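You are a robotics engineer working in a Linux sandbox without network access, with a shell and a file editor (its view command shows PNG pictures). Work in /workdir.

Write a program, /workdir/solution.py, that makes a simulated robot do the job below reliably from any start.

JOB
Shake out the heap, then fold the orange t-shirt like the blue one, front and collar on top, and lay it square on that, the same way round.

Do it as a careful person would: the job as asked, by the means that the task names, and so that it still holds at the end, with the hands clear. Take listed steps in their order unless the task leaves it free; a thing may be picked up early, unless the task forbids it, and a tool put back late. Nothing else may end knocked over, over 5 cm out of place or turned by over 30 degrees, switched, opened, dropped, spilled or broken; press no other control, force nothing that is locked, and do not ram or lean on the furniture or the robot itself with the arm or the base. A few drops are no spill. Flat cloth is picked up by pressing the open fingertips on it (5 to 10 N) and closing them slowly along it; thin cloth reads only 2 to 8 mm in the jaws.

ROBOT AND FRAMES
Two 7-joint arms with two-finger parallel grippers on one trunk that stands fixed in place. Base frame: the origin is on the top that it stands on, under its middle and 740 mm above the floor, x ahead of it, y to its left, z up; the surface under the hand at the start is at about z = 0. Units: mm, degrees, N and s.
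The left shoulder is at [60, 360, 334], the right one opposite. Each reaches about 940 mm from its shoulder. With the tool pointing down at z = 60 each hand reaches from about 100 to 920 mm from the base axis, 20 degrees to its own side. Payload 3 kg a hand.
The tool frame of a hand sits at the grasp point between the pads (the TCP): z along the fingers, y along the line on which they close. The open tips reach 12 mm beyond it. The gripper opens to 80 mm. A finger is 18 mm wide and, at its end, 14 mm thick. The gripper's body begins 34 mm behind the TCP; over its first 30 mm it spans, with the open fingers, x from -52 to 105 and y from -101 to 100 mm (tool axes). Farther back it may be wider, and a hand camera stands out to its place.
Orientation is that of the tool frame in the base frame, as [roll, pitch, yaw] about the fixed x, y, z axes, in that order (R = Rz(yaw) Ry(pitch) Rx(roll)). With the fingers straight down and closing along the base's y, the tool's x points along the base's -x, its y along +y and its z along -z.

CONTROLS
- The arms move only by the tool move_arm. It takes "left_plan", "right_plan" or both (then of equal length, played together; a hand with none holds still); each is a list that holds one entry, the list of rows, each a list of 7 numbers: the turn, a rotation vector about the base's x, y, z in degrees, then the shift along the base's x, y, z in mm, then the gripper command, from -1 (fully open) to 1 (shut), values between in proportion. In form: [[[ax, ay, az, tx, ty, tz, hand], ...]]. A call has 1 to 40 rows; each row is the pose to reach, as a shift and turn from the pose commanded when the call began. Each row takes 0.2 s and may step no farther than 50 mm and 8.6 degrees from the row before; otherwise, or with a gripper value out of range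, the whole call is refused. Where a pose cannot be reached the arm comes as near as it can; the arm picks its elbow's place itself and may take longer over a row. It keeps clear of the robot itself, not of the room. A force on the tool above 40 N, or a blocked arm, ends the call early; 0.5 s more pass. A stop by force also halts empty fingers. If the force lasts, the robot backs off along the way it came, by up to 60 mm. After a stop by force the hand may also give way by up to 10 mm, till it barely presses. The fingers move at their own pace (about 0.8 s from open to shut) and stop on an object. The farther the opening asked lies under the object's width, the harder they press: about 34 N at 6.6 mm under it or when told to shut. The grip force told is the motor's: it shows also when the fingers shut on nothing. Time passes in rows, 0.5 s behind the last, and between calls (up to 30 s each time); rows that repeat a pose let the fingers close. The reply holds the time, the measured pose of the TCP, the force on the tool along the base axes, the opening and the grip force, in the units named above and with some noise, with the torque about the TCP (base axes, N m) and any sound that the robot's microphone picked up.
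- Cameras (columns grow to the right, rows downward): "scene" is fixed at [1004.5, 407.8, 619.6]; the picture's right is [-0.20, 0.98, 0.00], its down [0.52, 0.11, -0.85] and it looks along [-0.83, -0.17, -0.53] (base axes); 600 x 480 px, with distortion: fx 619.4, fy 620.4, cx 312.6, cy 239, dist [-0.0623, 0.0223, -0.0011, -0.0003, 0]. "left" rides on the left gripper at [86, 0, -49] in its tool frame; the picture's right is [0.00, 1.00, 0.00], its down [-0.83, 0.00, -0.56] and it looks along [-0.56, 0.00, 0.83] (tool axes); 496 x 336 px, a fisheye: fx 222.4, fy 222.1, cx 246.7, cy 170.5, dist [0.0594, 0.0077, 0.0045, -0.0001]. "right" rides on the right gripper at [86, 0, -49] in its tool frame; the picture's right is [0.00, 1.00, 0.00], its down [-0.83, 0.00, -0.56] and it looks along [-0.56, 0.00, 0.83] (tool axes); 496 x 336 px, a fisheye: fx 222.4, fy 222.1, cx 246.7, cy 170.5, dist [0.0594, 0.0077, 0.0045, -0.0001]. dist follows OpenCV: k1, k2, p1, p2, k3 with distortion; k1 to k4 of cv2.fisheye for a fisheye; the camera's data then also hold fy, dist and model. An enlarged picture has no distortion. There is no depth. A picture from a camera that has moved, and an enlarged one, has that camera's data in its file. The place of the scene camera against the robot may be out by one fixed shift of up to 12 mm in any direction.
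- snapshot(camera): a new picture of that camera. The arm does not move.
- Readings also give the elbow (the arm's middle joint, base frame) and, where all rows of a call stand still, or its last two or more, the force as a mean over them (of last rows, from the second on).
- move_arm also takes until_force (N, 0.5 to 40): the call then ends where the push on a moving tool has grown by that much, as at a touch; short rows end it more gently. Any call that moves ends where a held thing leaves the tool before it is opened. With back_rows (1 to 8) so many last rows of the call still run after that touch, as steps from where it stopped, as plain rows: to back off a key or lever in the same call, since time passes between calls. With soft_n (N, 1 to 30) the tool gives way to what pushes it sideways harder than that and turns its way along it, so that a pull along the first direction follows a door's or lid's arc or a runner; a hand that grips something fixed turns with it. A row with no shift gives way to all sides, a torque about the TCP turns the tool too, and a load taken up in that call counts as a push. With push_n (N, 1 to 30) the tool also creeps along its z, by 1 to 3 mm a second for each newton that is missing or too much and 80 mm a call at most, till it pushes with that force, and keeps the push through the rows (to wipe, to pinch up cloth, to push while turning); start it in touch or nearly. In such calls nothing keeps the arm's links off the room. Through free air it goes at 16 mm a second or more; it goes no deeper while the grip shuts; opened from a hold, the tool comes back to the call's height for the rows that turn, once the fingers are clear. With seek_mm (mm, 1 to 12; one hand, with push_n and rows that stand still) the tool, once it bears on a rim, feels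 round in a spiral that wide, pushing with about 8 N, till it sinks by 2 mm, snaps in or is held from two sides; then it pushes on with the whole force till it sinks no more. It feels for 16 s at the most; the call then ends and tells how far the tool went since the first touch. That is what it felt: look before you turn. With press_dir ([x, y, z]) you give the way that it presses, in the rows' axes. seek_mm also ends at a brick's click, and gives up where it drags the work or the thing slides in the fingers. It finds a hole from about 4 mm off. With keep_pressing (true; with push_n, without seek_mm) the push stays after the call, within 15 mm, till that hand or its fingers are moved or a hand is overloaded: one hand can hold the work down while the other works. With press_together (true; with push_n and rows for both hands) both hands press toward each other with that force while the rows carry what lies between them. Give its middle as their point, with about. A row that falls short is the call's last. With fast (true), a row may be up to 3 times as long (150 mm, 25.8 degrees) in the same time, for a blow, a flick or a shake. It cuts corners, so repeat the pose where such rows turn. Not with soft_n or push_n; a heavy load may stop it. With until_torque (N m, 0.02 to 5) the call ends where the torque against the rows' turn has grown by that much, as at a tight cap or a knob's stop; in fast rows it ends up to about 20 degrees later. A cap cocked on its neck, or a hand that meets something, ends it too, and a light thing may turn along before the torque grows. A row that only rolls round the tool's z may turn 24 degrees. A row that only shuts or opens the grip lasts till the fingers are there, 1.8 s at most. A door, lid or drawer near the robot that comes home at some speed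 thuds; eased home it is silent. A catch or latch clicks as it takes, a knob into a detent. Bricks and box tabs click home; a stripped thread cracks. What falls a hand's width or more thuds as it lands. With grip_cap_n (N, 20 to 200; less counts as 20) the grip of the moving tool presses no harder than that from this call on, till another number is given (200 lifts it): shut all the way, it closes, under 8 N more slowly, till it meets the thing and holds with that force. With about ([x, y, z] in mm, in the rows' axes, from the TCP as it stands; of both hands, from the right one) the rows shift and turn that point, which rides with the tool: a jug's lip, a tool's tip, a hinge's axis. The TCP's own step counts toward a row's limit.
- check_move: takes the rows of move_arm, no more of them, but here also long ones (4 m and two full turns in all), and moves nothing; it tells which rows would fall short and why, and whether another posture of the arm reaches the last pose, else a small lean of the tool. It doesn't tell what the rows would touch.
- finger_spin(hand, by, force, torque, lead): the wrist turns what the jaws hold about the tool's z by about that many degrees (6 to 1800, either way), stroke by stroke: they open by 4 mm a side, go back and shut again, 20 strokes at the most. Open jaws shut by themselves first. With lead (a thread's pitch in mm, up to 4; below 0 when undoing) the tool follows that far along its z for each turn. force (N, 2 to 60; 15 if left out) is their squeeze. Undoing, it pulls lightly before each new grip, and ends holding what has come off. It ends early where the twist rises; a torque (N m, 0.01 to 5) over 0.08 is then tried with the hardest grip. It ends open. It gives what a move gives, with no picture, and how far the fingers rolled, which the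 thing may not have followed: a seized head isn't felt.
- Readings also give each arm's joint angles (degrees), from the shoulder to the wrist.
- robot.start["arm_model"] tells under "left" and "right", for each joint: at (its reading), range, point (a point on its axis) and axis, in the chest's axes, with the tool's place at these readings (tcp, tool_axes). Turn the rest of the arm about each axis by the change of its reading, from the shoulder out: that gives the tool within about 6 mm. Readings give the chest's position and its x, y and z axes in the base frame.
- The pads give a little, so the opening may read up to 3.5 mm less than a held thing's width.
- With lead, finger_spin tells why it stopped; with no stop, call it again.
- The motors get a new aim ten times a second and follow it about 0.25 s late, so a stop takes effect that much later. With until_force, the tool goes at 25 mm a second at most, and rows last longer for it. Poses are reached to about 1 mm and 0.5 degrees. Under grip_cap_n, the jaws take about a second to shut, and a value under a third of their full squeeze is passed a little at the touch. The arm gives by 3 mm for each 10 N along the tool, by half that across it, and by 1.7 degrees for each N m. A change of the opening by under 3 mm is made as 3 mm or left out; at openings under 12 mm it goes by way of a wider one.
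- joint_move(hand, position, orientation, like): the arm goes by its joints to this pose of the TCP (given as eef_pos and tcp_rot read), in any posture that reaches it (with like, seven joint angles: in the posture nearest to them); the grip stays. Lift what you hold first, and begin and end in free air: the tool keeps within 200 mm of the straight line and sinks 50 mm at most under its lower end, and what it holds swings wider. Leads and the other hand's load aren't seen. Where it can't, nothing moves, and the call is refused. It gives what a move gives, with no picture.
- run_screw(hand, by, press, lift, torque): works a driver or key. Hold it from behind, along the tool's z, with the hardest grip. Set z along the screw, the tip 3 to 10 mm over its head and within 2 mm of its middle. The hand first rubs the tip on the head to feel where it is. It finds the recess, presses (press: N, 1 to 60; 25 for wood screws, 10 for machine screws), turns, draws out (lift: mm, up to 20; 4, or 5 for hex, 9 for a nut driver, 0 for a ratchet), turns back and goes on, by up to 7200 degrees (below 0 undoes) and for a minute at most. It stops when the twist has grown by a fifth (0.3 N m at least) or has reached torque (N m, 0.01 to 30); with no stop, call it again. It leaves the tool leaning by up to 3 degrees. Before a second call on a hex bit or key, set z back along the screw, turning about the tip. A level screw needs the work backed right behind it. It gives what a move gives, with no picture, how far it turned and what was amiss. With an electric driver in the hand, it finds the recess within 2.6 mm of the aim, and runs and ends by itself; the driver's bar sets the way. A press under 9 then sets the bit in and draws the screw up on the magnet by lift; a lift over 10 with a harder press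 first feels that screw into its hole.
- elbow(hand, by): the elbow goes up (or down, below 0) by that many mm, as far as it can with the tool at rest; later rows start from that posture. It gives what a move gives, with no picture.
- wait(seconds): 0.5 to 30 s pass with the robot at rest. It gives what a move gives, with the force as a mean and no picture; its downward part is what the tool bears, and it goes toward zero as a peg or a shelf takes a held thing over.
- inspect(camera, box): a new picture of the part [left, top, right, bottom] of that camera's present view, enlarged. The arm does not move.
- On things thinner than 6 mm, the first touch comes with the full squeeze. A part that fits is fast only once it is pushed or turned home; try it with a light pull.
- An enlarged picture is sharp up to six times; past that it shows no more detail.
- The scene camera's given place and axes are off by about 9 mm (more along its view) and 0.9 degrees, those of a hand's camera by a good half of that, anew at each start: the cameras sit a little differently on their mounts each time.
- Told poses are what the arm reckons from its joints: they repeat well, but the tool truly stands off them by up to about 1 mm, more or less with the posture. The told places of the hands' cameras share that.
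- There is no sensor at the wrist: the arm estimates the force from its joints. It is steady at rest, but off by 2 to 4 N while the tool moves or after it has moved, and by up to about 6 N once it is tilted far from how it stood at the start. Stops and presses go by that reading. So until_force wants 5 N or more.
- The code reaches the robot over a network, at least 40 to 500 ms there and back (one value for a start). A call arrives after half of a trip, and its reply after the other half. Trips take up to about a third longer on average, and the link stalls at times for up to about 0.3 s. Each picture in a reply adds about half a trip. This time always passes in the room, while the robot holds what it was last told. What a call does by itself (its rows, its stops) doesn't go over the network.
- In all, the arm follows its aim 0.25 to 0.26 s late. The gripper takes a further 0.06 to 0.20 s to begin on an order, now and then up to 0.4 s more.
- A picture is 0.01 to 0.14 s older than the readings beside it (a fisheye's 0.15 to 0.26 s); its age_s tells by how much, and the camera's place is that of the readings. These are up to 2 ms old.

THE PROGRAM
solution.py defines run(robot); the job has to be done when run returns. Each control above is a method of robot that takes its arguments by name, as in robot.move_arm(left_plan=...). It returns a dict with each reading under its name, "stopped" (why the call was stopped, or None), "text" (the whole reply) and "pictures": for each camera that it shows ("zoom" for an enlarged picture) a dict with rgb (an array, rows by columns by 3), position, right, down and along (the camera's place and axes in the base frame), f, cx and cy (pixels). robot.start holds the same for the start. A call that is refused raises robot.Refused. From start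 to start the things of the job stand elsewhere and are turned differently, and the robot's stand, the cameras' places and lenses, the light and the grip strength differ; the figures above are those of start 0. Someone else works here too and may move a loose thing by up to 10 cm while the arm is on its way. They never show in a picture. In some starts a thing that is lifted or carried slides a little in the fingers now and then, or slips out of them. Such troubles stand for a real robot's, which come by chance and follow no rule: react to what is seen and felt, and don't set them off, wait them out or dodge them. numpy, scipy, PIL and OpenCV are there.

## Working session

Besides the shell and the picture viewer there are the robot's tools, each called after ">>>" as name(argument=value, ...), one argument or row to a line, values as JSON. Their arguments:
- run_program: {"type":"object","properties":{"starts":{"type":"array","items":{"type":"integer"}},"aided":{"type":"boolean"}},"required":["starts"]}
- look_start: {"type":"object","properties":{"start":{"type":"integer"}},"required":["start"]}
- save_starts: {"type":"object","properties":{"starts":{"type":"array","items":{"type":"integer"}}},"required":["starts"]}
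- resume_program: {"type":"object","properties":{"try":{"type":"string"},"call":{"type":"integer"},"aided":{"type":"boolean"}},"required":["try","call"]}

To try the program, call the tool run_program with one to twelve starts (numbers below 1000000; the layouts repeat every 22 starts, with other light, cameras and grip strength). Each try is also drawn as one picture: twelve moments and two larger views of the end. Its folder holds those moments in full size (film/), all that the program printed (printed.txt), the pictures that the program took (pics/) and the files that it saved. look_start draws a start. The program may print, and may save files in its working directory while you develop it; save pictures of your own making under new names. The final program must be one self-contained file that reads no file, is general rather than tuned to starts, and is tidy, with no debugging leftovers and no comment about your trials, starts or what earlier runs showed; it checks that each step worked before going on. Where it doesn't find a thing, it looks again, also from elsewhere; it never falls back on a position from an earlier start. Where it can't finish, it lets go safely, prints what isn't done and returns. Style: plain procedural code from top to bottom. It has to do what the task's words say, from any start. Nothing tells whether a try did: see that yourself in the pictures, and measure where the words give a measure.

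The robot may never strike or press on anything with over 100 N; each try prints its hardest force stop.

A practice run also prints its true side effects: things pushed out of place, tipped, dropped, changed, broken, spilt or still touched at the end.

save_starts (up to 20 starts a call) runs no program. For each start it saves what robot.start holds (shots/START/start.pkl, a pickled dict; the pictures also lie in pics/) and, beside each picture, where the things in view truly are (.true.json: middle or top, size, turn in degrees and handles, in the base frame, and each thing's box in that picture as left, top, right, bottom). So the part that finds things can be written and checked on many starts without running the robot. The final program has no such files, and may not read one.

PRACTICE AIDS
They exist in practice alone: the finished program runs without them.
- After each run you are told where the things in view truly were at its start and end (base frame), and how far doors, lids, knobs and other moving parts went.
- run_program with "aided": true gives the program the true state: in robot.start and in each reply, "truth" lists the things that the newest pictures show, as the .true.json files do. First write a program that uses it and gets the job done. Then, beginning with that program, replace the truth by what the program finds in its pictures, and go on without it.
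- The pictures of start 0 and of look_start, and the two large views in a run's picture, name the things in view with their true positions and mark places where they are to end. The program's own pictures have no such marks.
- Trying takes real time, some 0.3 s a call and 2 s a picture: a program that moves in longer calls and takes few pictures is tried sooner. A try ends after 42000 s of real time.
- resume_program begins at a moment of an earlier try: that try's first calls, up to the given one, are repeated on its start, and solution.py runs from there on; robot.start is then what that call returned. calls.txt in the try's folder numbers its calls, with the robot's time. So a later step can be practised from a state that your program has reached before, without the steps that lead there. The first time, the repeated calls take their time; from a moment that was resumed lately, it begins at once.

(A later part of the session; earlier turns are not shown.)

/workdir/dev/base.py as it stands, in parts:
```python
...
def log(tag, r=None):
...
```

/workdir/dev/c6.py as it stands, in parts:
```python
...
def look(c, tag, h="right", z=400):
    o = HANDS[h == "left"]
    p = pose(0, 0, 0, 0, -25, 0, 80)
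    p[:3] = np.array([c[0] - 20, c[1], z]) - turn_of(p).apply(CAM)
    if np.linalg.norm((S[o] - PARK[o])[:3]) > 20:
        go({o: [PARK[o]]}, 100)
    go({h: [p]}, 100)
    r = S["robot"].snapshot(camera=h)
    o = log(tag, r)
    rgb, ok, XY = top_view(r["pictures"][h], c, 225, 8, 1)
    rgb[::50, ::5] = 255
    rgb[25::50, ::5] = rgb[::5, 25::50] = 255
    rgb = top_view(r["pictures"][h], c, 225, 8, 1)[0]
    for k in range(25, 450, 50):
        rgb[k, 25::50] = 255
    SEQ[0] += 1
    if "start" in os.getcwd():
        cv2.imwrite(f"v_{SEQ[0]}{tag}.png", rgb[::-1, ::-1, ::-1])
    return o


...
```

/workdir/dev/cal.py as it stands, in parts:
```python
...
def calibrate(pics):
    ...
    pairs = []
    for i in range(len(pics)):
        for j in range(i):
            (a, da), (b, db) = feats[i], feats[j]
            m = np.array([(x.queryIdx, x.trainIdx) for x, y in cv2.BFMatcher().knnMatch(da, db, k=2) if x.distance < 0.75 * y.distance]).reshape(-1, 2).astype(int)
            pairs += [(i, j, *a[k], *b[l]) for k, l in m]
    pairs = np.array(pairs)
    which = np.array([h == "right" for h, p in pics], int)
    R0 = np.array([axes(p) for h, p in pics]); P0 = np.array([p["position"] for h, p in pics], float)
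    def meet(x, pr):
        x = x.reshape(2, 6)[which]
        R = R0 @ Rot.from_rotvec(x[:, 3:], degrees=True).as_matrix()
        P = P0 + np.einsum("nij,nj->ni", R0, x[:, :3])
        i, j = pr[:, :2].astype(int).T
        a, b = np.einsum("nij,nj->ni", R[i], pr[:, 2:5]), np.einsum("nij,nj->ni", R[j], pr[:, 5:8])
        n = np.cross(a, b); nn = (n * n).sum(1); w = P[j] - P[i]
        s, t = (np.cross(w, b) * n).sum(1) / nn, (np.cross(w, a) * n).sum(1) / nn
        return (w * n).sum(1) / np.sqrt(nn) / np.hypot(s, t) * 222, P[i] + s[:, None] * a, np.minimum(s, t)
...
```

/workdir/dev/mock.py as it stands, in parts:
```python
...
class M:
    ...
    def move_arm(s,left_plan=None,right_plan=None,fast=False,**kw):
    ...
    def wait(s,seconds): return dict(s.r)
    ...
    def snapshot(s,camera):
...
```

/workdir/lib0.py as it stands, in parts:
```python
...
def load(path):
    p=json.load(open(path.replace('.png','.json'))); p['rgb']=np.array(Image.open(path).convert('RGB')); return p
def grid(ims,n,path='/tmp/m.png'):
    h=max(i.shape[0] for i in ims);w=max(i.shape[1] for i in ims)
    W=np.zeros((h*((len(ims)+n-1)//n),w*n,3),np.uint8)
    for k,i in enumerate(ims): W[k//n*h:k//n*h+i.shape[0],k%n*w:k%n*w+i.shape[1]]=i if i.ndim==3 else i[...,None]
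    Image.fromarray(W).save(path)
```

```bash
mkdir -p /workdir/dev/parts; cd /workdir/dev/parts; cat > 1_head.py <<'E'
"""Shakes out the orange t-shirt, folds it like the blue one and lays it square on that.

The shirt is hung from a tip, spread by two ends, then laid face down by its hem. Its sleeves are
folded in, it is lifted by the shoulders and laid onto the pile in an S, front and collar on top.
Every step is chosen from a new picture, so a step that failed is simply done again.

Places on the table are complex numbers, x + iy in mm. A frame is a pair (origin, direction).
A pose of a hand is [x, y, z, yaw, tilt, opening]: at yaw 0 the fingers point down and close along
y, and tilt lowers the camera's side.
"""
import cv2
import numpy as np
from scipy.optimize import least_squares
from scipy.spatial import ConvexHull
from scipy.spatial.transform import Rotation

HANDS = ("left", "right")
SIDE = {"left": 1, "right": -1}
SHOULDER = {"left": 60 + 360j, "right": 60 - 360j}
SHOULDER_Z, UPPER_ARM, FOREARM = 334, 327, 393
CAMERA = np.array([86.0, 0, -49])
PARK = {h: np.array([430, 400 * SIDE[h], 320, -45 * SIDE[h], 0, 80.0]) for h in HANDS}
# Balls (x, y, z, radius) that enclose a hand, in its tool frame, and the trunk, in the base frame.
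HAND_BALLS = np.array([[0, y, -68, 36] for y in (-70, -35, 0, 35, 70)]
                      + [[0, 0, z, r] for z, r in ((-120, 50), (-165, 52), (-207, 58), (-245, 52))]
                      + [[86, 0, -52, 27], [0, 30, -15, 20], [0, -30, -15, 20]], float)
TRUNK_BALLS = np.array([[0, 0, z, 55 if z < 160 else 25] for z in range(30, 800, 55)], float)
UNDERSIDE = np.array([[x, y, -34] for x in (-25, 25) for y in (-90, 90)] + [[100, 0, -34]], float)

# Half outlines: the real part runs toward the collar, the imaginary part to the side.
SHIRT = [-15, 52j, -58 + 151j, -132 + 215j, -183 + 174j, -169 + 138j, -372 + 143j]
FOLDED = [87, 94 + 43j, 64 + 84j, -84 + 77j, -95]
COLLAR = np.array([70 - 50j, 55 - 39j, 44 - 25j, 38, 44 + 25j, 55 + 39j, 70 + 50j])
HEM_CORNER, PRINT_SPOT = -372 + 143j, -145
FOLD_LINE = 86

CELL = 2.5
GRID = np.arange(-100, 950, CELL)[:, None] + 1j * np.arange(-850, 850, CELL)

now = {}
scene = {}


# ---------------------------------------------------------------- plane geometry

def unit(v):
    return v / (np.abs(v) + 1e-9)


def heading(degrees):
    return np.exp(1j * np.radians(degrees))


def pair_angle(v):
    """Direction of v in degrees, counted so that 90 (from the right hand to the left) is the middle."""
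    return (np.angle(v, deg=True) + 90) % 360 - 90


def over(x):
    return np.maximum(x, 0)


def place(frame, local):
    return frame[0] + frame[1] * local


def local(frame, p):
    return (p - frame[0]) / frame[1]


def in_space(p, z):
    return np.stack(np.broadcast_arrays(np.real(p), np.imag(p), z), -1)


def flat(xy):
    return xy[..., 0] + 1j * xy[..., 1]


def mirrored(half):
    half = np.array(half, complex)
    return np.r_[half, half[half.imag > 0][::-1].conj()]


def convex_sides(corners):
    sides = ConvexHull(np.c_[corners.real, corners.imag]).equations
    return flat(sides), -sides[:, 2]


def outside(sides, p):
    """How far p lies outside a convex shape (below 0: inside)."""
    return ((np.asarray(p)[..., None] * sides[0].conj()).real - sides[1]).max(-1)


def off_pile(p):
    return outside(convex_sides(place(scene["pile"], mirrored(FOLDED))), p)


def height(p, slope=45):
    """Height of what cloth at p lies on; beside the pile it slopes down to the table."""
    return scene["pile_top"] * np.clip(1 - off_pile(p) / slope, 0, 1)


E
cat > 2_arms.py <<'E'
# ---------------------------------------------------------------- the arms

def pose(p, z, yaw, tilt, opening):
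    return np.stack(np.broadcast_arrays(np.real(p), np.imag(p), z, yaw, tilt, opening), -1).astype(float)


def tool_axes(poses):
    yaw, tilt = heading(poses[..., 3]), heading(poses[..., 4])
    return np.stack([in_space(-yaw * tilt.real, -tilt.imag), in_space(1j * yaw, 0),
                     in_space(yaw * tilt.imag, -tilt.real)], -2)


def length(v):
    return np.linalg.norm(v, axis=-1, keepdims=True) + 1e-9


def across(v, axis):
    v = v - (v * axis).sum(-1, keepdims=True) * axis
    return v / length(v)


def wrist(h, poses):
    """The wrist's middle, as seen from the shoulder."""
    fingers = tool_axes(poses)[..., 2, :]
    flange = poses[..., :3] - 210 * fingers - in_space(SHOULDER[h], SHOULDER_Z)
    return flange - 88 * across(flange, fingers)


def leaned(h, poses):
    """The poses, tilted about the closing axis just enough to keep the wrist off its shoulder."""
    extra = np.array([0] + [s * t for t in range(2, 21, 2) for s in (-1, 1)])
    tried = poses[..., None, :] + extra[:, None] * np.eye(6)[4]
    best = np.minimum(length(wrist(h, tried)), 228).argmax(-2)
    return np.take_along_axis(tried, best[..., None], -2)[..., 0, :]


def arm_balls(h, poses):
    w = wrist(h, poses)
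    reach = length(w)
    along = (UPPER_ARM**2 + reach**2 - FOREARM**2) / (2 * reach)
    elbow = w / reach * along + across(np.eye(3)[2], w / reach) * np.sqrt(over(UPPER_ARM**2 - along**2))
    links = [elbow + (w - elbow) * k for k in np.linspace(0, 1, 6)] + [elbow * k for k in (0, 0.35, 0.7)]
    links += [0 * w - [0, 0, down] for down in (90, 180, 270)]
    centres = np.concatenate([poses[..., None, :3] + HAND_BALLS[:, :3] @ tool_axes(poses),
                              np.stack(links, -2) + in_space(SHOULDER[h], SHOULDER_Z)], -2)
    return centres, np.r_[HAND_BALLS[:, 3], [66] * 9, 80, 80, 90]


def clearance(a, b):
    apart = np.linalg.norm(a[0][..., :, None, :] - b[0][..., None, :, :], axis=-1)
    return (apart - a[1][:, None] - b[1]).min((-1, -2))


def room(poses, others=PARK):
    """The least margin, in mm, of these poses to the arms' limits, the trunk, the pile and each other."""
    balls = {h: arm_balls(h, poses.get(h, others[h])) for h in HANDS}
    margins = [clearance(balls["left"], balls["right"])]
    for h, p in poses.items():
        reach = length(wrist(h, p))[..., 0]
        twist = SIDE[h] * (np.angle(flat(p) - SHOULDER[h], deg=True) - p[..., 3]) - 45
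        margins += [2 * (reach - 212), 708 - reach, 3 * (158 - abs(twist)),
                    clearance(balls[h], (TRUNK_BALLS[:, :3], TRUNK_BALLS[:, 3])) - 8]
        if "pile" in scene:
            low = p[..., None, :3] + UNDERSIDE @ tool_axes(p)
            margins.append(10 * (low[..., 2] - height(flat(low), 5)).min(-1))
    return np.min(np.broadcast_arrays(*margins), 0)


def note(reply):
    now["reply"] = reply
    for h in HANDS:
        now["turn", h] = Rotation.from_euler("xyz", reply[h + "_tcp_rot"], degrees=True)
        side, closing = now["turn", h].as_matrix().T[:2]
        middle = -90 * SIDE[h]
        yaw = (np.angle(flat(closing) / 1j, deg=True) - middle + 180) % 360 - 180 + middle
        opening = now[h][5] if h in now else reply[h + "_opening"]
        now[h] = np.array([*reply[h + "_eef_pos"], yaw, -np.degrees(np.arcsin(side[2])), opening])


def rows_through(ways, speed):
    """Rows from the present poses through the waypoints, in steps of at most speed mm."""
    stops = {h: np.vstack([now[h], way]) for h, way in ways.items()}
    legs = np.array([np.diff(s, axis=0) for s in stops.values()])
    need = np.maximum(length(legs[..., :3]) / speed, length(legs[..., 3:5]) / (speed / 6.5))
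    counts = np.ceil(need.max(0)[:, 0]).astype(int)
    rows = {}
    for h, s in stops.items():
        rows[h] = np.vstack([np.linspace(a, b, n + 1)[1:] for a, b, n in zip(s, s[1:], counts)])
        rows[h][:, 5] = np.repeat(s[1:, 5], counts)
    return rows


def go(ways, speed=45, **options):
    """Moves the hands through their waypoints; raises RuntimeError where that does not come off."""
    rows = rows_through({h: leaned(h, np.array(way, ndmin=2)) for h, way in ways.items()}, speed)
    if room(rows, now).min() < min(-6, room({h: now[h] for h in rows}, now) - 1):
        raise RuntimeError("no room for the move")
    for first in range(0, len(next(iter(rows.values()))), 40):
        part = {h: r[first:first + 40] for h, r in rows.items()}
        plans = {}
        for h, r in part.items():
            turns = Rotation.from_matrix(tool_axes(r).transpose(0, 2, 1)) * now["turn", h].inv()
            plan = np.c_[turns.as_rotvec(degrees=True), r[:, :3] - now[h][:3], 1 - r[:, 5] / 40]
            plans[h + "_plan"] = [plan.tolist()]
        note(now["robot"].move_arm(**plans, **options, fast=speed > 50))
        for h, r in part.items():
            now[h][5] = r[-1, 5]
        if now["reply"]["stopped"]:
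            raise RuntimeError(now["reply"]["stopped"])
        if any(abs(flat(now[h]) - flat(r[-1])) > 12 for h, r in part.items()):
            raise RuntimeError("a hand fell short")


def arc(h, start, goal):
    """Waypoints round the arm's own shoulder, well above the table."""
    way = np.linspace(start, goal, 2 + int(length((goal - start)[:4])[0] / 90))
    ends = flat(np.array([start, goal])) - SHOULDER[h]
    radius = np.maximum(np.linspace(*abs(ends), len(way)), 320)
    p = SHOULDER[h] + radius * np.exp(1j * np.linspace(*np.angle(ends), len(way)))
    return np.vstack([pose(p, np.maximum(way[:, 2], 170), way[:, 3], way[:, 4], goal[5])[1:-1], goal])


def travel(goals):
    """Takes the empty hands to these poses, together or one after the other. A hand with none parks."""
    goals = {h: leaned(h, goals.get(h, PARK[h])) for h in HANDS}
    ways = {h: arc(h, now[h], goals[h]) for h in HANDS if length((goals[h] - now[h])[:5]) > 8}
    if not ways:
        return
    count = max(map(len, ways.values()))
    together = {h: np.array([np.interp(np.linspace(0, len(w), count + 1)[1:], range(len(w) + 1), column)
                             for column in np.vstack([now[h], w]).T]).T for h, w in ways.items()}
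    if room({h: leaned(h, w) for h, w in together.items()}, now).min() > 5:
        return go(together, 120)
    for first, second in (HANDS, HANDS[::-1]):
        if first in ways and room({first: leaned(first, ways[first])}, now).min() > 5:
            if second not in ways or room({second: leaned(second, ways[second])}, goals).min() > 5:
                go({first: ways[first]}, 120)
                return go({second: ways[second]}, 120) if second in ways else None
    for h in sorted(HANDS, key=lambda h: -room({h: leaned(h, arc(h, now[h], PARK[h]))}, now).min()):
        go({h: arc(h, now[h], PARK[h])}, 120)
    for h in HANDS:
        go({h: arc(h, now[h], goals[h])}, 120)


E
cat > 3_sight.py <<'E'
# ---------------------------------------------------------------- seeing

def camera_axes(picture):
    return np.array([picture["right"], picture["down"], picture["along"]], float).T


def corrected(picture):
    """The picture with its camera's place and axes put right."""
    error, axes = scene["camera_error"][HANDS.index(picture["hand"])], camera_axes(picture)
    right, down, along = (axes @ Rotation.from_rotvec(error[3:], degrees=True).as_matrix()).T
    return {**picture, "position": picture["position"] + axes @ error[:3], "right": right, "down": down, "along": along}


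def from_above(picture, z, grid=GRID):
    """The logarithm of a hand camera's colours at the grid's places; nan where it does not see them."""
    x, y, depth = np.moveaxis((in_space(grid, z) - picture["position"]) @ camera_axes(picture), -1, 0)
    angle = np.arctan2(np.hypot(x, y), depth)
    spread = angle * np.polyval([*picture["dist"][3::-1], 1], angle**2) / (np.hypot(x, y) + 1e-9)
    u, v = picture["cx"] + picture["f"] * x * spread, picture["cy"] + picture["fy"] * y * spread
    rgb = cv2.GaussianBlur(picture["rgb"].astype("f4"), (0, 0), 0.6)
    colours = np.log(cv2.remap(rgb, u.astype("f4"), v.astype("f4"), cv2.INTER_LINEAR) + 4)
    above_fingers = v < picture["cy"] + 60
    colours[~(above_fingers & (v > 1) & (u > 1) & (u < rgb.shape[1] - 2) & (angle < 1.02))] = np.nan
    return colours


def warmth(colours):
    return colours[..., 0] - colours[..., 2]


def redness(colours):
    return colours[..., 0] - 1.5 * colours[..., 1] + 0.5 * colours[..., 2]


def disc(mm):
    return cv2.getStructuringElement(cv2.MORPH_ELLIPSE, (2 * round(mm / CELL) + 1,) * 2)


def grown(mask, mm):
    return cv2.dilate(mask.astype("u1"), disc(mm)) > 0


def cleaned(mask, mm):
    return cv2.morphologyEx(mask.astype("u1"), cv2.MORPH_OPEN, disc(mm)) > 0


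def value_at(image, p):
    cell = (np.asarray(p) - GRID[0, 0]) / CELL
    return image[np.clip(np.rint(cell.real).astype(int), 0, GRID.shape[0] - 1),
                 np.clip(np.rint(cell.imag).astype(int), 0, GRID.shape[1] - 1)]


def area(mask):
    return mask.sum() * CELL**2


def blobs(mask):
    """The mask's separate parts with their holes filled, the largest first."""
    contours = cv2.findContours(mask.astype("u1"), cv2.RETR_EXTERNAL, cv2.CHAIN_APPROX_NONE)[0]
    return [cv2.drawContours(np.zeros(mask.shape, "u1"), [c], 0, 1, -1) > 0
            for c in sorted(contours, key=cv2.contourArea, reverse=True)[:4]]


def even_outline(corners, smooth=1):
    """Points about 6 mm apart along a closed polygon, with their outward normals."""
    corners = np.r_[corners, corners[0]]
    way = np.r_[0, np.cumsum(abs(np.diff(corners)))]
    points = np.interp(np.linspace(0, way[-1], max(int(way[-1] / 6), 8), endpoint=False), way, corners)
    normals = unit(np.roll(points, -smooth) - np.roll(points, smooth)) / 1j
    return points, normals * np.sign((points.conj() * normals).real.sum())


def outline(mask):
    contour = max(cv2.findContours(mask.astype("u1"), cv2.RETR_EXTERNAL, cv2.CHAIN_APPROX_NONE)[0], key=len)
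    points, normals = even_outline(GRID[contour[:, 0, 1], contour[:, 0, 0]], 2)
    return points + normals * CELL / 2, normals


def misfit(edge, model, frame):
    """Distances between seen points (rows) and model points (columns); large where they face apart."""
    facing = (edge[1][:, None] / (model[1] * frame[1])).real
    return abs(edge[0][:, None] - place(frame, model[0])) + 100 * over(0.85 - facing)


def refine(edge, model, frame):
    """Slides and turns the frame till the model lies on the nearest parts of the seen edge."""
    origin, direction = frame
    for reach in (16, 12, 9, 7, 5, 5):
        distances = misfit(edge, model, (origin, direction))
        nearest, weight = distances.argmin(1), np.exp(-(distances.min(1) / reach) ** 2 / 4)
        points, normals = place((origin, direction), model[0][nearest]), model[1][nearest] * direction
        pivot = np.average(points, weights=weight + 1e-9)
        slopes = np.c_[normals.real, normals.imag, (1j * (points - pivot) / normals).real / 100] * weight[:, None]
        gaps = ((edge[0] - points) / normals).real * weight
        x, y, turn = np.linalg.solve(slopes.T @ slopes + 0.3 * np.eye(3), slopes.T @ gaps)
        origin = pivot + x + 1j * y + (origin - pivot) * np.exp(1j * turn / 100)
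        direction = direction * np.exp(1j * turn / 100)
    return origin, direction


def fits(edge, model, directions, count):
    """Frames in which the model lies on much of the seen edge, found by voting."""
    found, middle = [], edge[0].mean()
    for direction in directions:
        i, j = np.nonzero((edge[1][:, None] / (model[1] * direction)).real > 0.96)
        cells = (edge[0][i] - model[0][j] * direction - middle) / 6 + 100 + 100j
        votes = np.histogram2d(cells.real, cells.imag, 200, [[0, 200]] * 2)[0]
        votes = cv2.GaussianBlur(votes, (0, 0), 1)
        x, y = np.unravel_index(votes.argmax(), votes.shape)
        found.append((votes.max(), middle + 6 * (x - 99.5 + 1j * (y - 99.5)), direction))
    peaks = []
    for _, origin, direction in sorted(found, key=lambda f: -f[0]):
        if all(abs(origin - o) + 200 * abs(direction - d) > 60 for o, d in peaks):
            peaks.append((origin, direction))
    return [refine(edge, model, frame) for frame in peaks[:count]]


def matched(edge, model, frame, tolerance=8):
    """For each model point, how well (0 to 1) the seen edge runs through it."""
    return np.exp(-(over(misfit(edge, model, frame).min(0) - 3) / tolerance) ** 2)


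def grain_matches(pictures):
    """Pairs of rays (two picture numbers, two directions in their cameras) that meet the same wood grain."""
    grains = []
    for picture in pictures:
        colours = from_above(picture, 0)
        wood = (warmth(colours) > 0.35) & (redness(colours) < 0.27)
        grey = np.nan_to_num(colours.mean(-1), nan=4)
        grain = cv2.GaussianBlur(grey, (0, 0), 0.5) - cv2.GaussianBlur(grey, (0, 0), 4)
        grain /= np.sqrt(cv2.GaussianBlur(grain**2, (0, 0), 8) + 1e-4)
        wood &= (abs(GRID - 350) < 600) & (GRID.real > -40)
        grains.append((np.clip(128 + 45 * grain, 0, 255).astype("u1"), ~grown(~wood, 28)))
    pairs = []
    for i, j in zip(*np.triu_indices(len(pictures), 1)):
        both = (grains[i][1] & grains[j][1]).astype("u1")
        spots = cv2.goodFeaturesToTrack(grains[i][0], 150, 0.01, 12, mask=both, blockSize=15)
        for u, v in [] if spots is None else spots[:, 0].astype(int):
            window, patch = grains[j][0][v - 21:v + 22, u - 21:u + 22], grains[i][0][v - 13:v + 14, u - 13:u + 14]
            score = cv2.matchTemplate(window, patch, cv2.TM_CCOEFF_NORMED)
            a, b = np.unravel_index(score.argmax(), score.shape)
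            if score[a, b] < 0.55 or min(a, b) < 1 or max(a, b) > 15:
                continue
            peak = score[a - 1:a + 2, b - 1:b + 2]
            da, db = np.gradient(peak)
            mixed = (da[1, 2] - da[1, 0]) / 2
            bend = [[np.diff(peak[:, 1], 2)[0], mixed], [mixed, np.diff(peak[1], 2)[0]]]
            if np.linalg.eigvalsh(bend).max() < -0.015:
                shift = CELL * flat([a - 8, b - 8] - np.linalg.solve(bend, [da[1, 1], db[1, 1]]))
                rays = [(in_space(p, 0) - pictures[k]["position"]) @ camera_axes(pictures[k])
                        for k, p in ((i, GRID[v, u]), (j, GRID[v, u] + shift))]
                pairs.append([i, j, *rays[0], *rays[1]])
    return np.array(pairs).reshape(-1, 8)


def calibrate(pictures):
    """Finds how the hand cameras sit on their mounts, so that all pictures agree on the table's grain."""
    def disagreement(error, pairs, scale):
        scene["camera_error"] = error.reshape(2, 6)
        views = [corrected(p) for p in pictures]
        places, axes = np.array([v["position"] for v in views]), np.array([camera_axes(v) for v in views])
        hits = []
        for k, ray in ((pairs[:, 0].astype(int), pairs[:, 2:5]), (pairs[:, 1].astype(int), pairs[:, 5:])):
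            ray = np.einsum("nij,nj->ni", axes[k], ray)
            hits.append(places[k, :2] - ray[:, :2] * places[k, 2:] / ray[:, 2:])
        return np.r_[(hits[0] - hits[1]).ravel() / scale, error / np.tile([4, 4, 6, 0.5, 0.5, 0.5], 2)]

    scene["camera_error"] = np.zeros((2, 6))
    for scale in (3, 1):
        pairs = grain_matches([corrected(p) for p in pictures])
        best = least_squares(disagreement, scene["camera_error"].ravel(), loss="cauchy", args=(pairs, scale))
        scene["camera_error"] = best.x.reshape(2, 6)


def median_seen(views):
    """The median over the views that see a place; 0 where none does."""
    views = np.sort(views, 0)
    count = np.isfinite(views).sum(0, keepdims=True)
    middle = [np.take_along_axis(views, k, 0)[0] for k in (over(count - 1) // 2, count // 2)]
    return np.nan_to_num(np.mean(middle, 0))


def find_pile(pictures):
    """Finds the blue shirt, its height from the pictures' parallax and its collar from outline and seam."""
    model, guess = even_outline(mirrored(FOLDED)), 30
    views = [from_above(p, guess) for p in pictures]
    best = (0.6, None)
    for blob in blobs(cleaned(median_seen([warmth(v) for v in views]) < -0.1, 10)):
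        edge = outline(blob)
        for frame in fits(edge, model, heading(np.arange(0, 360, 5)), 1):
            best = max(best, (matched(edge, model, frame).mean(), blob), key=lambda b: b[0])
    if best[1] is None:
        return False
    near = grown(best[1], 25)
    whole = [k for k, v in enumerate(views) if np.isfinite(v[near]).all()
             and 0.85 < area(near & (warmth(v) < -0.1)) / area(best[1]) < 1.2]
    if not whole:
        return False
    slopes, places = [[0, 0, 0.05]], [0.05 * guess]
    for k in whole:
        middle, eye = GRID[near & (warmth(views[k]) < -0.1)].mean(), np.array(pictures[k]["position"])
        lean = (flat(eye) - middle) / (eye[2] - guess)
        slopes += [[1, 0, -lean.real], [0, 1, -lean.imag]]
        places += [(middle - lean * guess).real, (middle - lean * guess).imag]
    x, y, z = np.linalg.lstsq(slopes, places, rcond=None)[0]
    scene["pile_top"] = z + 10
    colours = median_seen([from_above(pictures[k], z + 5) for k in whole])
    edge = outline(blobs(cleaned(near & (warmth(colours) < -0.1), 10))[0])
    grey = cv2.GaussianBlur(colours.mean(-1), (0, 0), 1)

    def likeness(frame):
        seam = value_at(grey, place(frame, COLLAR - 14)) - value_at(grey, place(frame, COLLAR))
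        return matched(edge, model, frame, 4).mean() + 3 * np.median(seam)

    first = fits(edge, model, heading(np.arange(0, 360, 5)), 1)[0]
    scene["pile"] = max((refine(edge, model, (x + 1j * y, first[1] * 1j**k)) for k in range(4)), key=likeness)
    return True


def find_table(pictures):
    """Finds the table's four edges. One that does not show clearly is put just beyond what stands on it."""
    slopes = []
    for colours in (from_above(p, 0) for p in pictures):
        tints = cv2.GaussianBlur(np.dstack([warmth(colours), 2 * redness(colours), colours.mean(-1) / 2]), (0, 0), 1.3)
        slopes.append(np.gradient(tints, CELL, axis=(0, 1)))
    slope = flat(np.moveaxis(median_seen(slopes), 0, -1))
    strength = length(abs(slope))[..., 0]
    steep = strength > 0.002
    weight = np.minimum(strength[steep] / 0.006, 1) * CELL**2 / 12
    slope, points = slope[steep] / strength[steep][:, None], GRID[steep]
    standing = np.r_[list(SHOULDER.values()), place(scene["pile"], mirrored(FOLDED))]

    def edge_toward(normal):
        nearest = (standing / normal).real.max()
        beyond = (points / normal).real - nearest
        square_on = ((slope / normal).real ** 2).sum(1) ** 2
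        lengths = np.bincount((beyond[beyond > 0] / 4).astype(int), (weight * square_on)[beyond > 0], 400)
        lengths = np.convolve(lengths, np.ones(3), "same") - np.convolve(lengths, np.ones(21) / 7, "same")
        return lengths.max(), nearest + (4 * lengths.argmax() + 2 if lengths.max() > 280 else 45)

    def sides(angle):
        return np.array([edge_toward(heading(angle) * 1j**k) for k in range(4)])

    angle = max(np.arange(0, 90, 1.5), key=lambda a: sides(a)[:, 0].sum())
    angle = max(angle + np.arange(-1, 1.1, 0.5), key=lambda a: sides(a)[:, 0].sum())
    scene["table"] = heading(angle) * 1j ** np.arange(4), sides(angle)[:, 1]


def follow_pile(pictures):
    """Keeps the pile's place up to date from as much of its edge as shows."""
    points, normals = [], []
    for picture in pictures:
        colours = from_above(picture, scene["pile_top"] - 5)
        blue = cleaned((warmth(colours) < -0.1) & (abs(GRID - scene["pile"][0]) < 260), 5)
        blue &= outside(scene["table"], GRID) < 20
        for blob in blobs(blue):
            p, n = outline(blob)
            beside = value_at(colours, p + 9 * n)
            free = (redness(beside) < scene["wood"] + 0.1) & (warmth(beside) > 0.5) & (area(blob) > 1500)
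            points, normals = np.r_[points, p[free]], np.r_[normals, n[free]]
    if len(points) > 40:
        edge, model = (points, normals), even_outline(mirrored(FOLDED))
        frames = fits(edge, model, scene["pile"][1] * heading(np.arange(-40, 41, 5)), 1)
        frames.append(refine(edge, model, scene["pile"]))
        shares = [matched(edge, model, frame, 4).mean() for frame in frames]
        if max(shares) > 0.45:
            scene["pile"] = frames[int(shares[1] > shares[0] - 0.1)]


def find_shirt(colours):
    """What a view from above shows of the orange shirt, or None."""
    on_table = (outside(scene["table"], GRID) < 4) & (abs(GRID) > 70)
    for h in HANDS:
        on_table &= abs(GRID - SHOULDER[h]) > 105
    red, warm = (cv2.GaussianBlur(tint(colours), (0, 0), 0.7) for tint in (redness, warmth))
    wood = on_table & (warm > 0.5) & (red < 0.27)
    if area(wood) < 5000:
        return None
    scene["wood"] = np.median(red[wood])
    orange = cleaned(on_table & (red > scene["wood"] + 0.125) & (warm > 0.55), 2.5)
    parts = blobs(orange)
    if not parts or area(parts[0]) < 4000:
        return None
    pale = cleaned((warm < 0.55) & (warm > -0.05) & ~grown(warm < -0.2, 8), 4)
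    near = grown(parts[0], 40)
    pale &= near & (outside(convex_sides(GRID[orange & near]), GRID) < 0)
    mask = blobs(orange | grown(pale, 4))[0]
    return {"mask": mask, "edge": outline(mask), "print": GRID[pale & mask], "middle": GRID[mask].mean(),
            "whole": np.isfinite(red[grown(mask, 10)]).all()}


def eye(p, z, yaw, tilt=-22):
    """The pose that puts a hand's camera at this place."""
    poses = pose(p, z, yaw, tilt, 80)
    poses[..., :3] -= CAMERA @ tool_axes(poses)
    return poses


def snap(hands):
    now["robot"].wait(seconds=0.5)
    return [{**now["robot"].snapshot(camera=h)["pictures"][h], "hand": h} for h in hands]


def survey(turn=0):
    """Looks over the whole table from six places; gives the middle of the orange shirt, or None."""
    pictures = []
    for p, z, yaw, tilt in ((400 + 200j, 620, 0, -22), (430 + 400j, 500, -80, -22), (520 + 230j, 520, -165, -30)):
        travel({h: eye(p.real + 1j * SIDE[h] * (p.imag + 2 * turn), z, SIDE[h] * (yaw + turn), tilt) for h in HANDS})
        pictures += snap(HANDS)
    calibrate(pictures)
    pictures = [corrected(p) for p in pictures]
    if not find_pile(pictures):
        return None
    find_table(pictures)
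    colours = median_seen([from_above(p, 25) for p in pictures])
    shirt = find_shirt(colours)
    return shirt and shirt["middle"]


def look(p):
    """Looks down on the shirt that is thought to lie at p; looks again till all of it is in view."""
    shirt = None
    for z in (540, 580, 620):
        choices = []
        for h in HANDS:
            poses = eye(p, z, -90 * SIDE[h] + np.arange(-120, 121, 15), -22)
            effort = abs(poses[:, 3] - now[h][3]) + abs(p - SHOULDER[h]) - 30 * np.minimum(room({h: poses}), 25)
            choices.append((effort.min(), h, poses[effort.argmin()]))
        _, h, goal = min(choices, key=lambda c: c[0])
        travel({h: goal})
        picture = corrected(snap([h])[0])
        follow_pile([picture])
        shirt = find_shirt(from_above(picture, height(GRID) + 4))
        if shirt and shirt["whole"]:
            break
        p = shirt["middle"] if shirt else p
    return shirt


E
cd /workdir; cat > dev/t1.py <<'E'
import sys; sys.path.insert(0,'/workdir'); sys.path.insert(0,'/workdir/dev')
import cal, time, json, pickle
from lib0 import grid
exec(''.join(open(f'/workdir/dev/parts/{n}.py').read() for n in ('1_head','2_arms','3_sight')))
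def truth(s): return {t['name']: t for c in ['scene','left','right'] for t in json.load(open(f'/workdir/shots/{s}/pics/000_{c}.true.json'))['things']}
ims=[]; SC={}
np.set_printoptions(precision=1,suppress=True,linewidth=200)
for s in [0,1,2,3,5,6,7,9,10,12,14,19]:
    pics=[{**p,'hand':h} for h,p in cal.survey(s)]; scene.clear(); T=truth(s); t=[time.time()]
    calibrate(pics); t.append(time.time()); pics=[corrected(p) for p in pics]
    ok=find_pile(pics); t.append(time.time())
    if not ok: print(s,'NO PILE'); continue
    find_table(pics); t.append(time.time())
    col=median_seen([from_above(p,25) for p in pics]); sh=find_shirt(col); t.append(time.time())
    b=T['folded blue t-shirt']; fr=(b['centre'][0]+1j*b['centre'][1],heading(b['yaw']+90))
    print(s,np.diff(t),'pile',np.round(local(fr,scene['pile'][0]),1),round(np.angle(scene['pile'][1]/fr[1],deg=True),1),'top',round(scene['pile_top'],1),'table',np.angle(scene['table'][0][0],deg=True).round(1),scene['table'][1].round(),'heap',np.round(sh['middle']),T['orange t-shirt']['centre'])
    SC[s]=dict(scene); SC[s]['heap']=sh['middle']
    p0=scene['pile']
    for p in pics[:2]:
        scene['pile']=(p0[0]+60-50j,p0[1]*heading(12)); t0=time.time(); follow_pile([p]); print('    follow',np.round(local(fr,scene['pile'][0]),1),round(np.angle(scene['pile'][1]/fr[1],deg=True),1),round(time.time()-t0,2),end='')
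    print(); scene['pile']=p0
    im=np.clip(np.exp(col)*1.3,0,255).astype('u1')
    im[abs(outside(scene['table'],GRID))<2]=(0,255,0); im[abs(off_pile(GRID))<2]=255; im[sh['mask']&grown(~sh['mask'],3)]=(255,255,0)
    ims.append(cv2.resize(im[::-1,::-1],None,fx=.66,fy=.66,interpolation=cv2.INTER_AREA))
grid(ims,4); pickle.dump(SC,open('/workdir/dev/scenes.pkl','wb'))
E
python3 dev/t1.py
```

```text
Traceback (most recent call last):
  File "/workdir/dev/t1.py", line 10, in <module>
    calibrate(pics); t.append(time.time()); pics=[corrected(p) for p in pics]
    ~~~~~~~~~^^^^^^
  File "<string>", line 416, in calibrate
  File "<string>", line 393, in grain_matches
IndexError: index 0 is out of bounds for axis 0 with size 0
```

View /tmp/m.png

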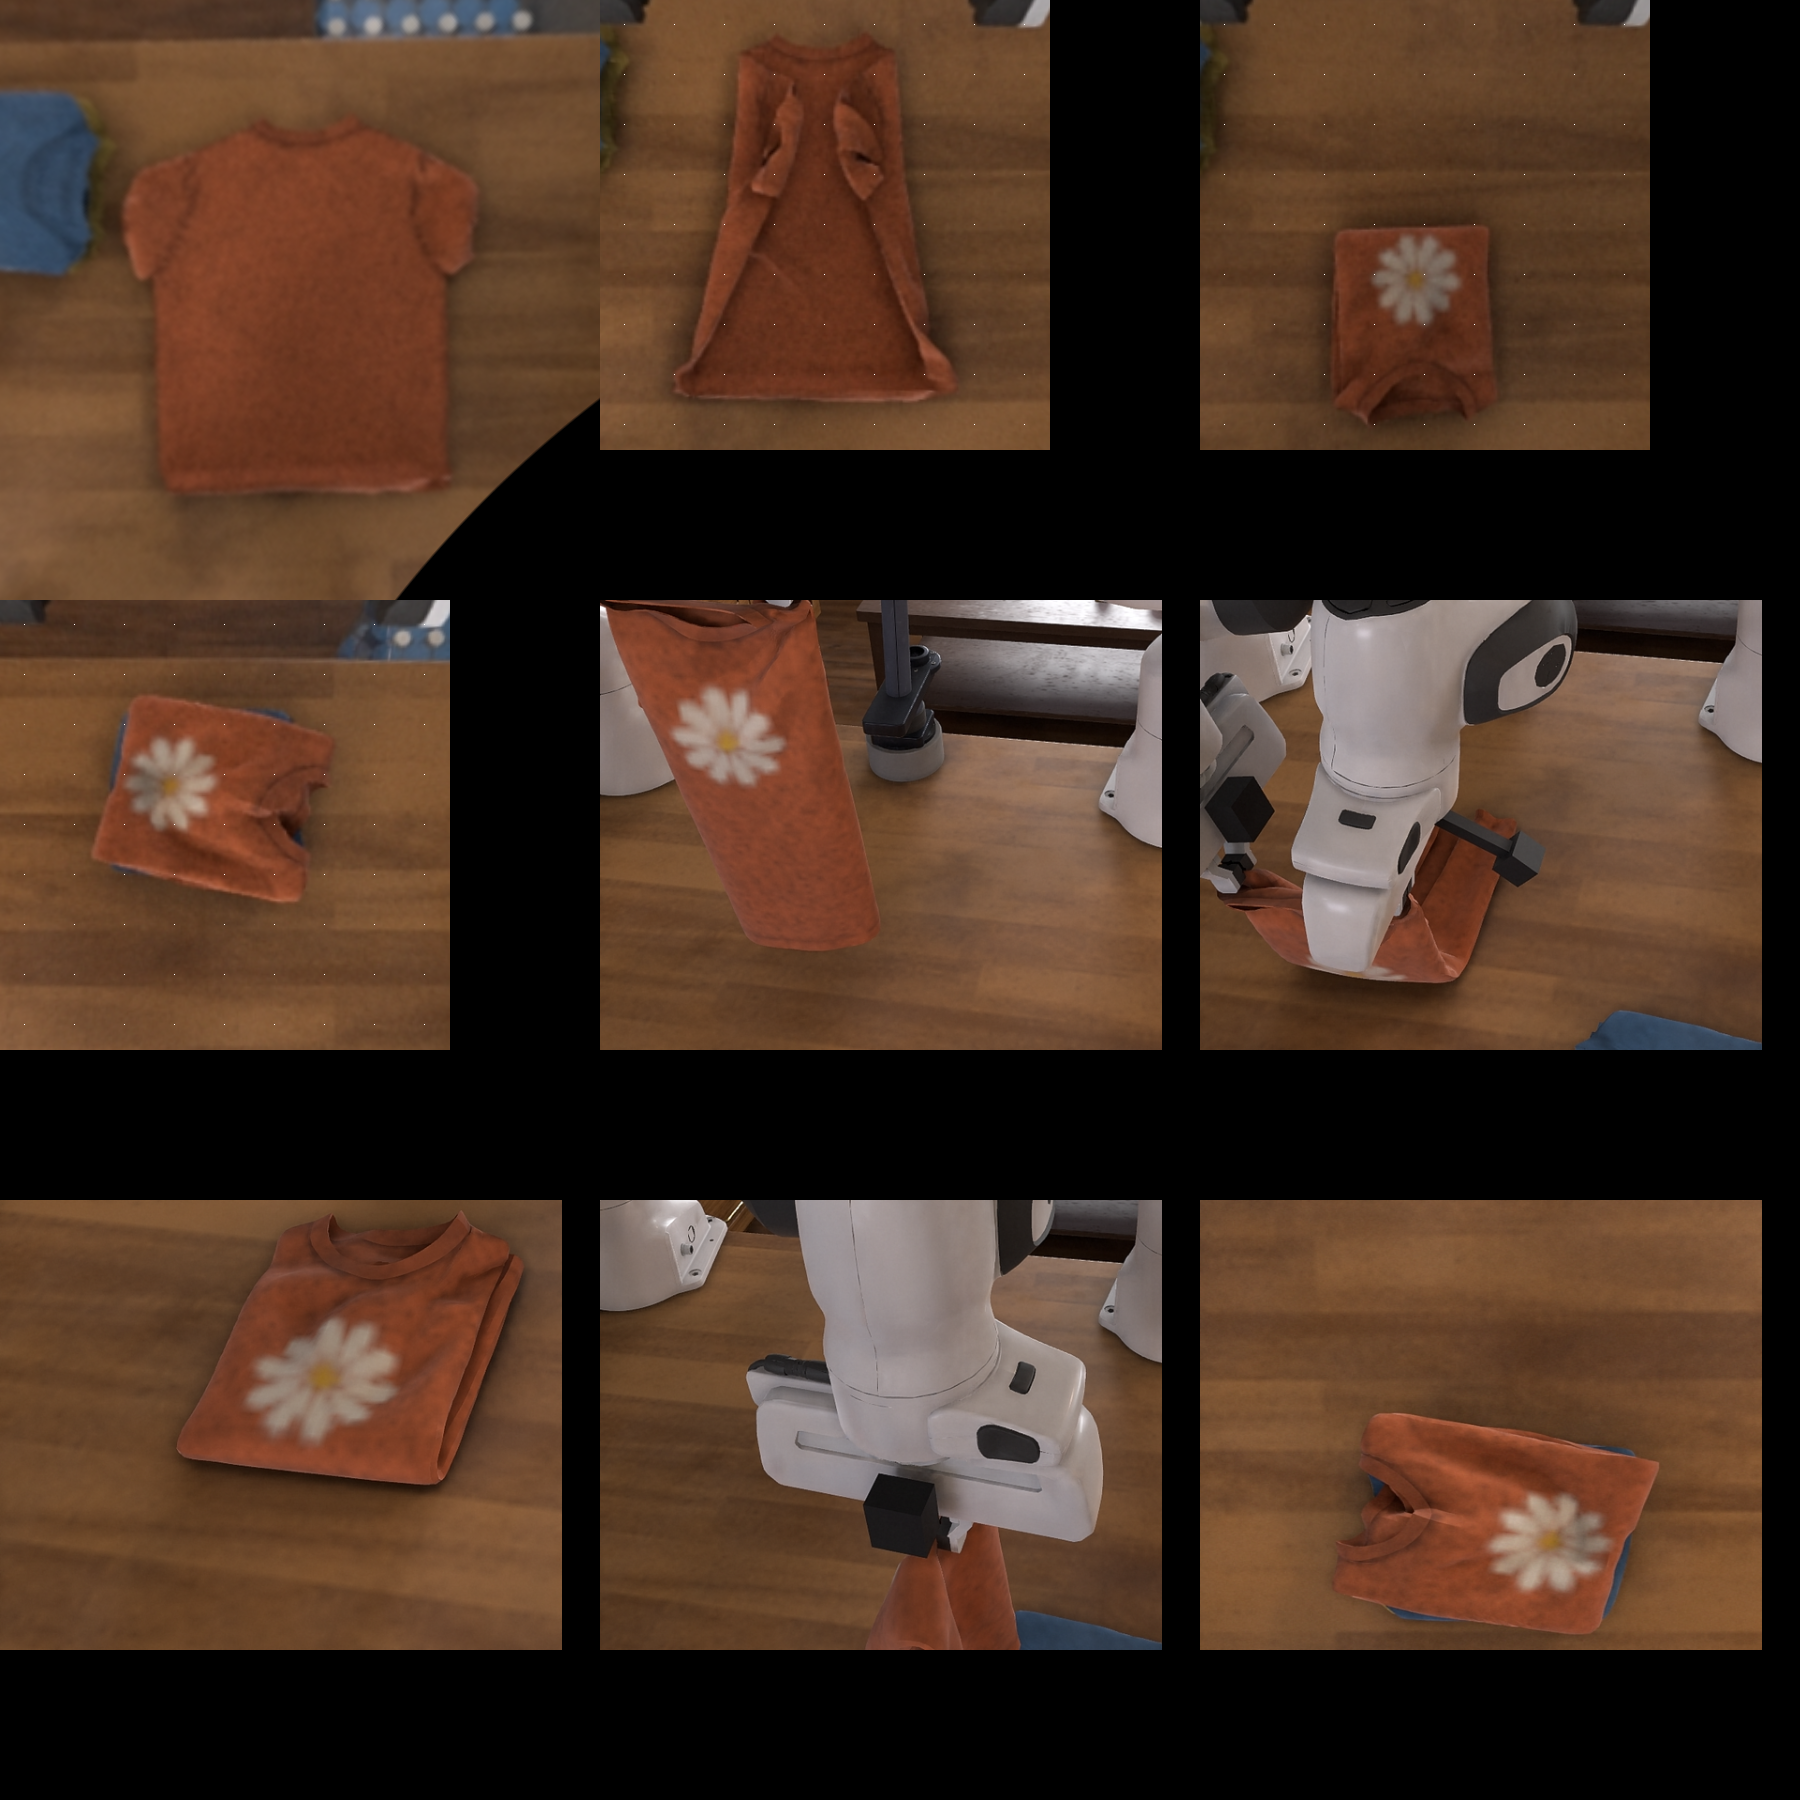

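```bash
cd /workdir; sed -i 's/wood &= (abs(GRID - 350) < 600) \& (GRID.real > -40)/wood \&= (abs(GRID.real - 380) < 430) \& (abs(GRID.imag) < 680)/' dev/parts/3_sight.py; python3 dev/t1.py
```

```text
0 [1.  0.4 2.6 0.3] pile (-0.6-3.7j) -0.1 top 38.2 table 45.0 [646. 257. 257. 530.] heap (396+242j) [400.0, 246.0, 33.0]
    follow (-1.7-4.7j) -0.2 0.05    follow (1.6-2.6j) -0.1 0.05
1 [0.9 0.3 2.5 0.3] pile (-0.9-7j) -0.2 top 40.0 table 45.0 [371. 257. 406. 700.] heap (386-391j) [390.0, -398.0, 33.0]
    follow (4.1-9.2j) -2.5 0.04    follow (-0.9-6.9j) -0.2 0.04
2 [1.1 0.4 2.8 0.3] pile (0.6-2.2j) -0.3 top 34.7 table 44.5 [521. 260. 255. 794.] heap (549-360j) [556.0, -365.0, 33.0]
    follow (1.9-2.3j) -0.0 0.04    follow (0.8-2.3j) -0.5 0.04
3 [1.  0.3 2.6 0.3] pile (-2.8-2.7j) -0.7 top 37.7 table 45.0 [452. 257. 257. 427.] heap (190+154j) [188.0, 156.0, 33.0]
    follow (-4.5-3.5j) -0.6 0.04    follow (-1.3-2.3j) -0.5 0.04
5 [1.  0.3 2.6 0.3] pile (-0.2-1.2j) -0.1 top 38.1 table 45.0 [548. 257. 257. 531.] heap (336+194j) [339.0, 199.0, 33.0]
    follow (-1.5-2.4j) -0.0 0.04    follow (1-0.1j) 0.5 0.04
6 [1.  0.3 2.5 0.3] pile (-1.2-1.6j) 0.0 top 36.6 table 45.0 [598. 257. 257. 531.] heap (365+218j) [367.0, 222.0, 33.0]
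    follow (-3-2.1j) -0.0 0.04    follow (0.6-1.1j) 0.1 0.04
7 [1.1 0.3 2.6 0.3] pile (-2.7-1.8j) 0.3 top 38.1 table 45.0 [550. 257. 257. 481.] heap (333+250j) [332.0, 256.0, 33.0]
    follow (-4.2-2.3j) -0.0 0.04    follow (-1-1.3j) 0.6 0.04
9 [1.1 0.3 2.6 0.2] pile (-1.6-0.9j) -0.8 top 38.2 table 45.0 [548. 257. 257. 425.] heap (316+280j) [316.0, 286.0, 33.0]
    follow (-2.5-2.2j) -1.3 0.04    follow (-0.7+0.5j) -0.3 0.04
10 [1.4 0.3 2.4 0.3] pile (1.6-2.1j) -0.6 top 36.6 table 0.0 [725. 550.  70. 710.] heap (326+454j) [363.0, 434.0, 33.0]
    follow (1.8-0.1j) 1.4 0.04    follow (4.5-2.2j) -0.7 0.04
12 [1.  0.3 2.4 0.2] pile (-1.5-0.6j) -0.3 top 38.3 table 45.0 [546. 257. 257. 428.] heap (283+289j) [284.0, 293.0, 33.0]
    follow (-2.9-1j) -0.3 0.04    follow (0.5-0j) 0.0 0.04
14 [0.9 0.3 2.5 0.3] pile (-2.7-2.1j) 0.2 top 37.6 table 45.0 [550. 257. 257. 532.] heap (319+174j) [321.0, 176.0, 33.0]
    follow (-4-3.3j) -0.1 0.04    follow (-1.3-1j) 0.4 0.04
19 [0.8 0.3 2.6 0.3] pile (0.5-1.8j) -0.2 top 37.2 table 45.0 [548. 257. 257. 530.] heap (342+120j) [345.0, 123.0, 33.0]
    follow (-1-2.5j) -0.3 0.04    follow (2.1-1j) -0.3 0.04
```

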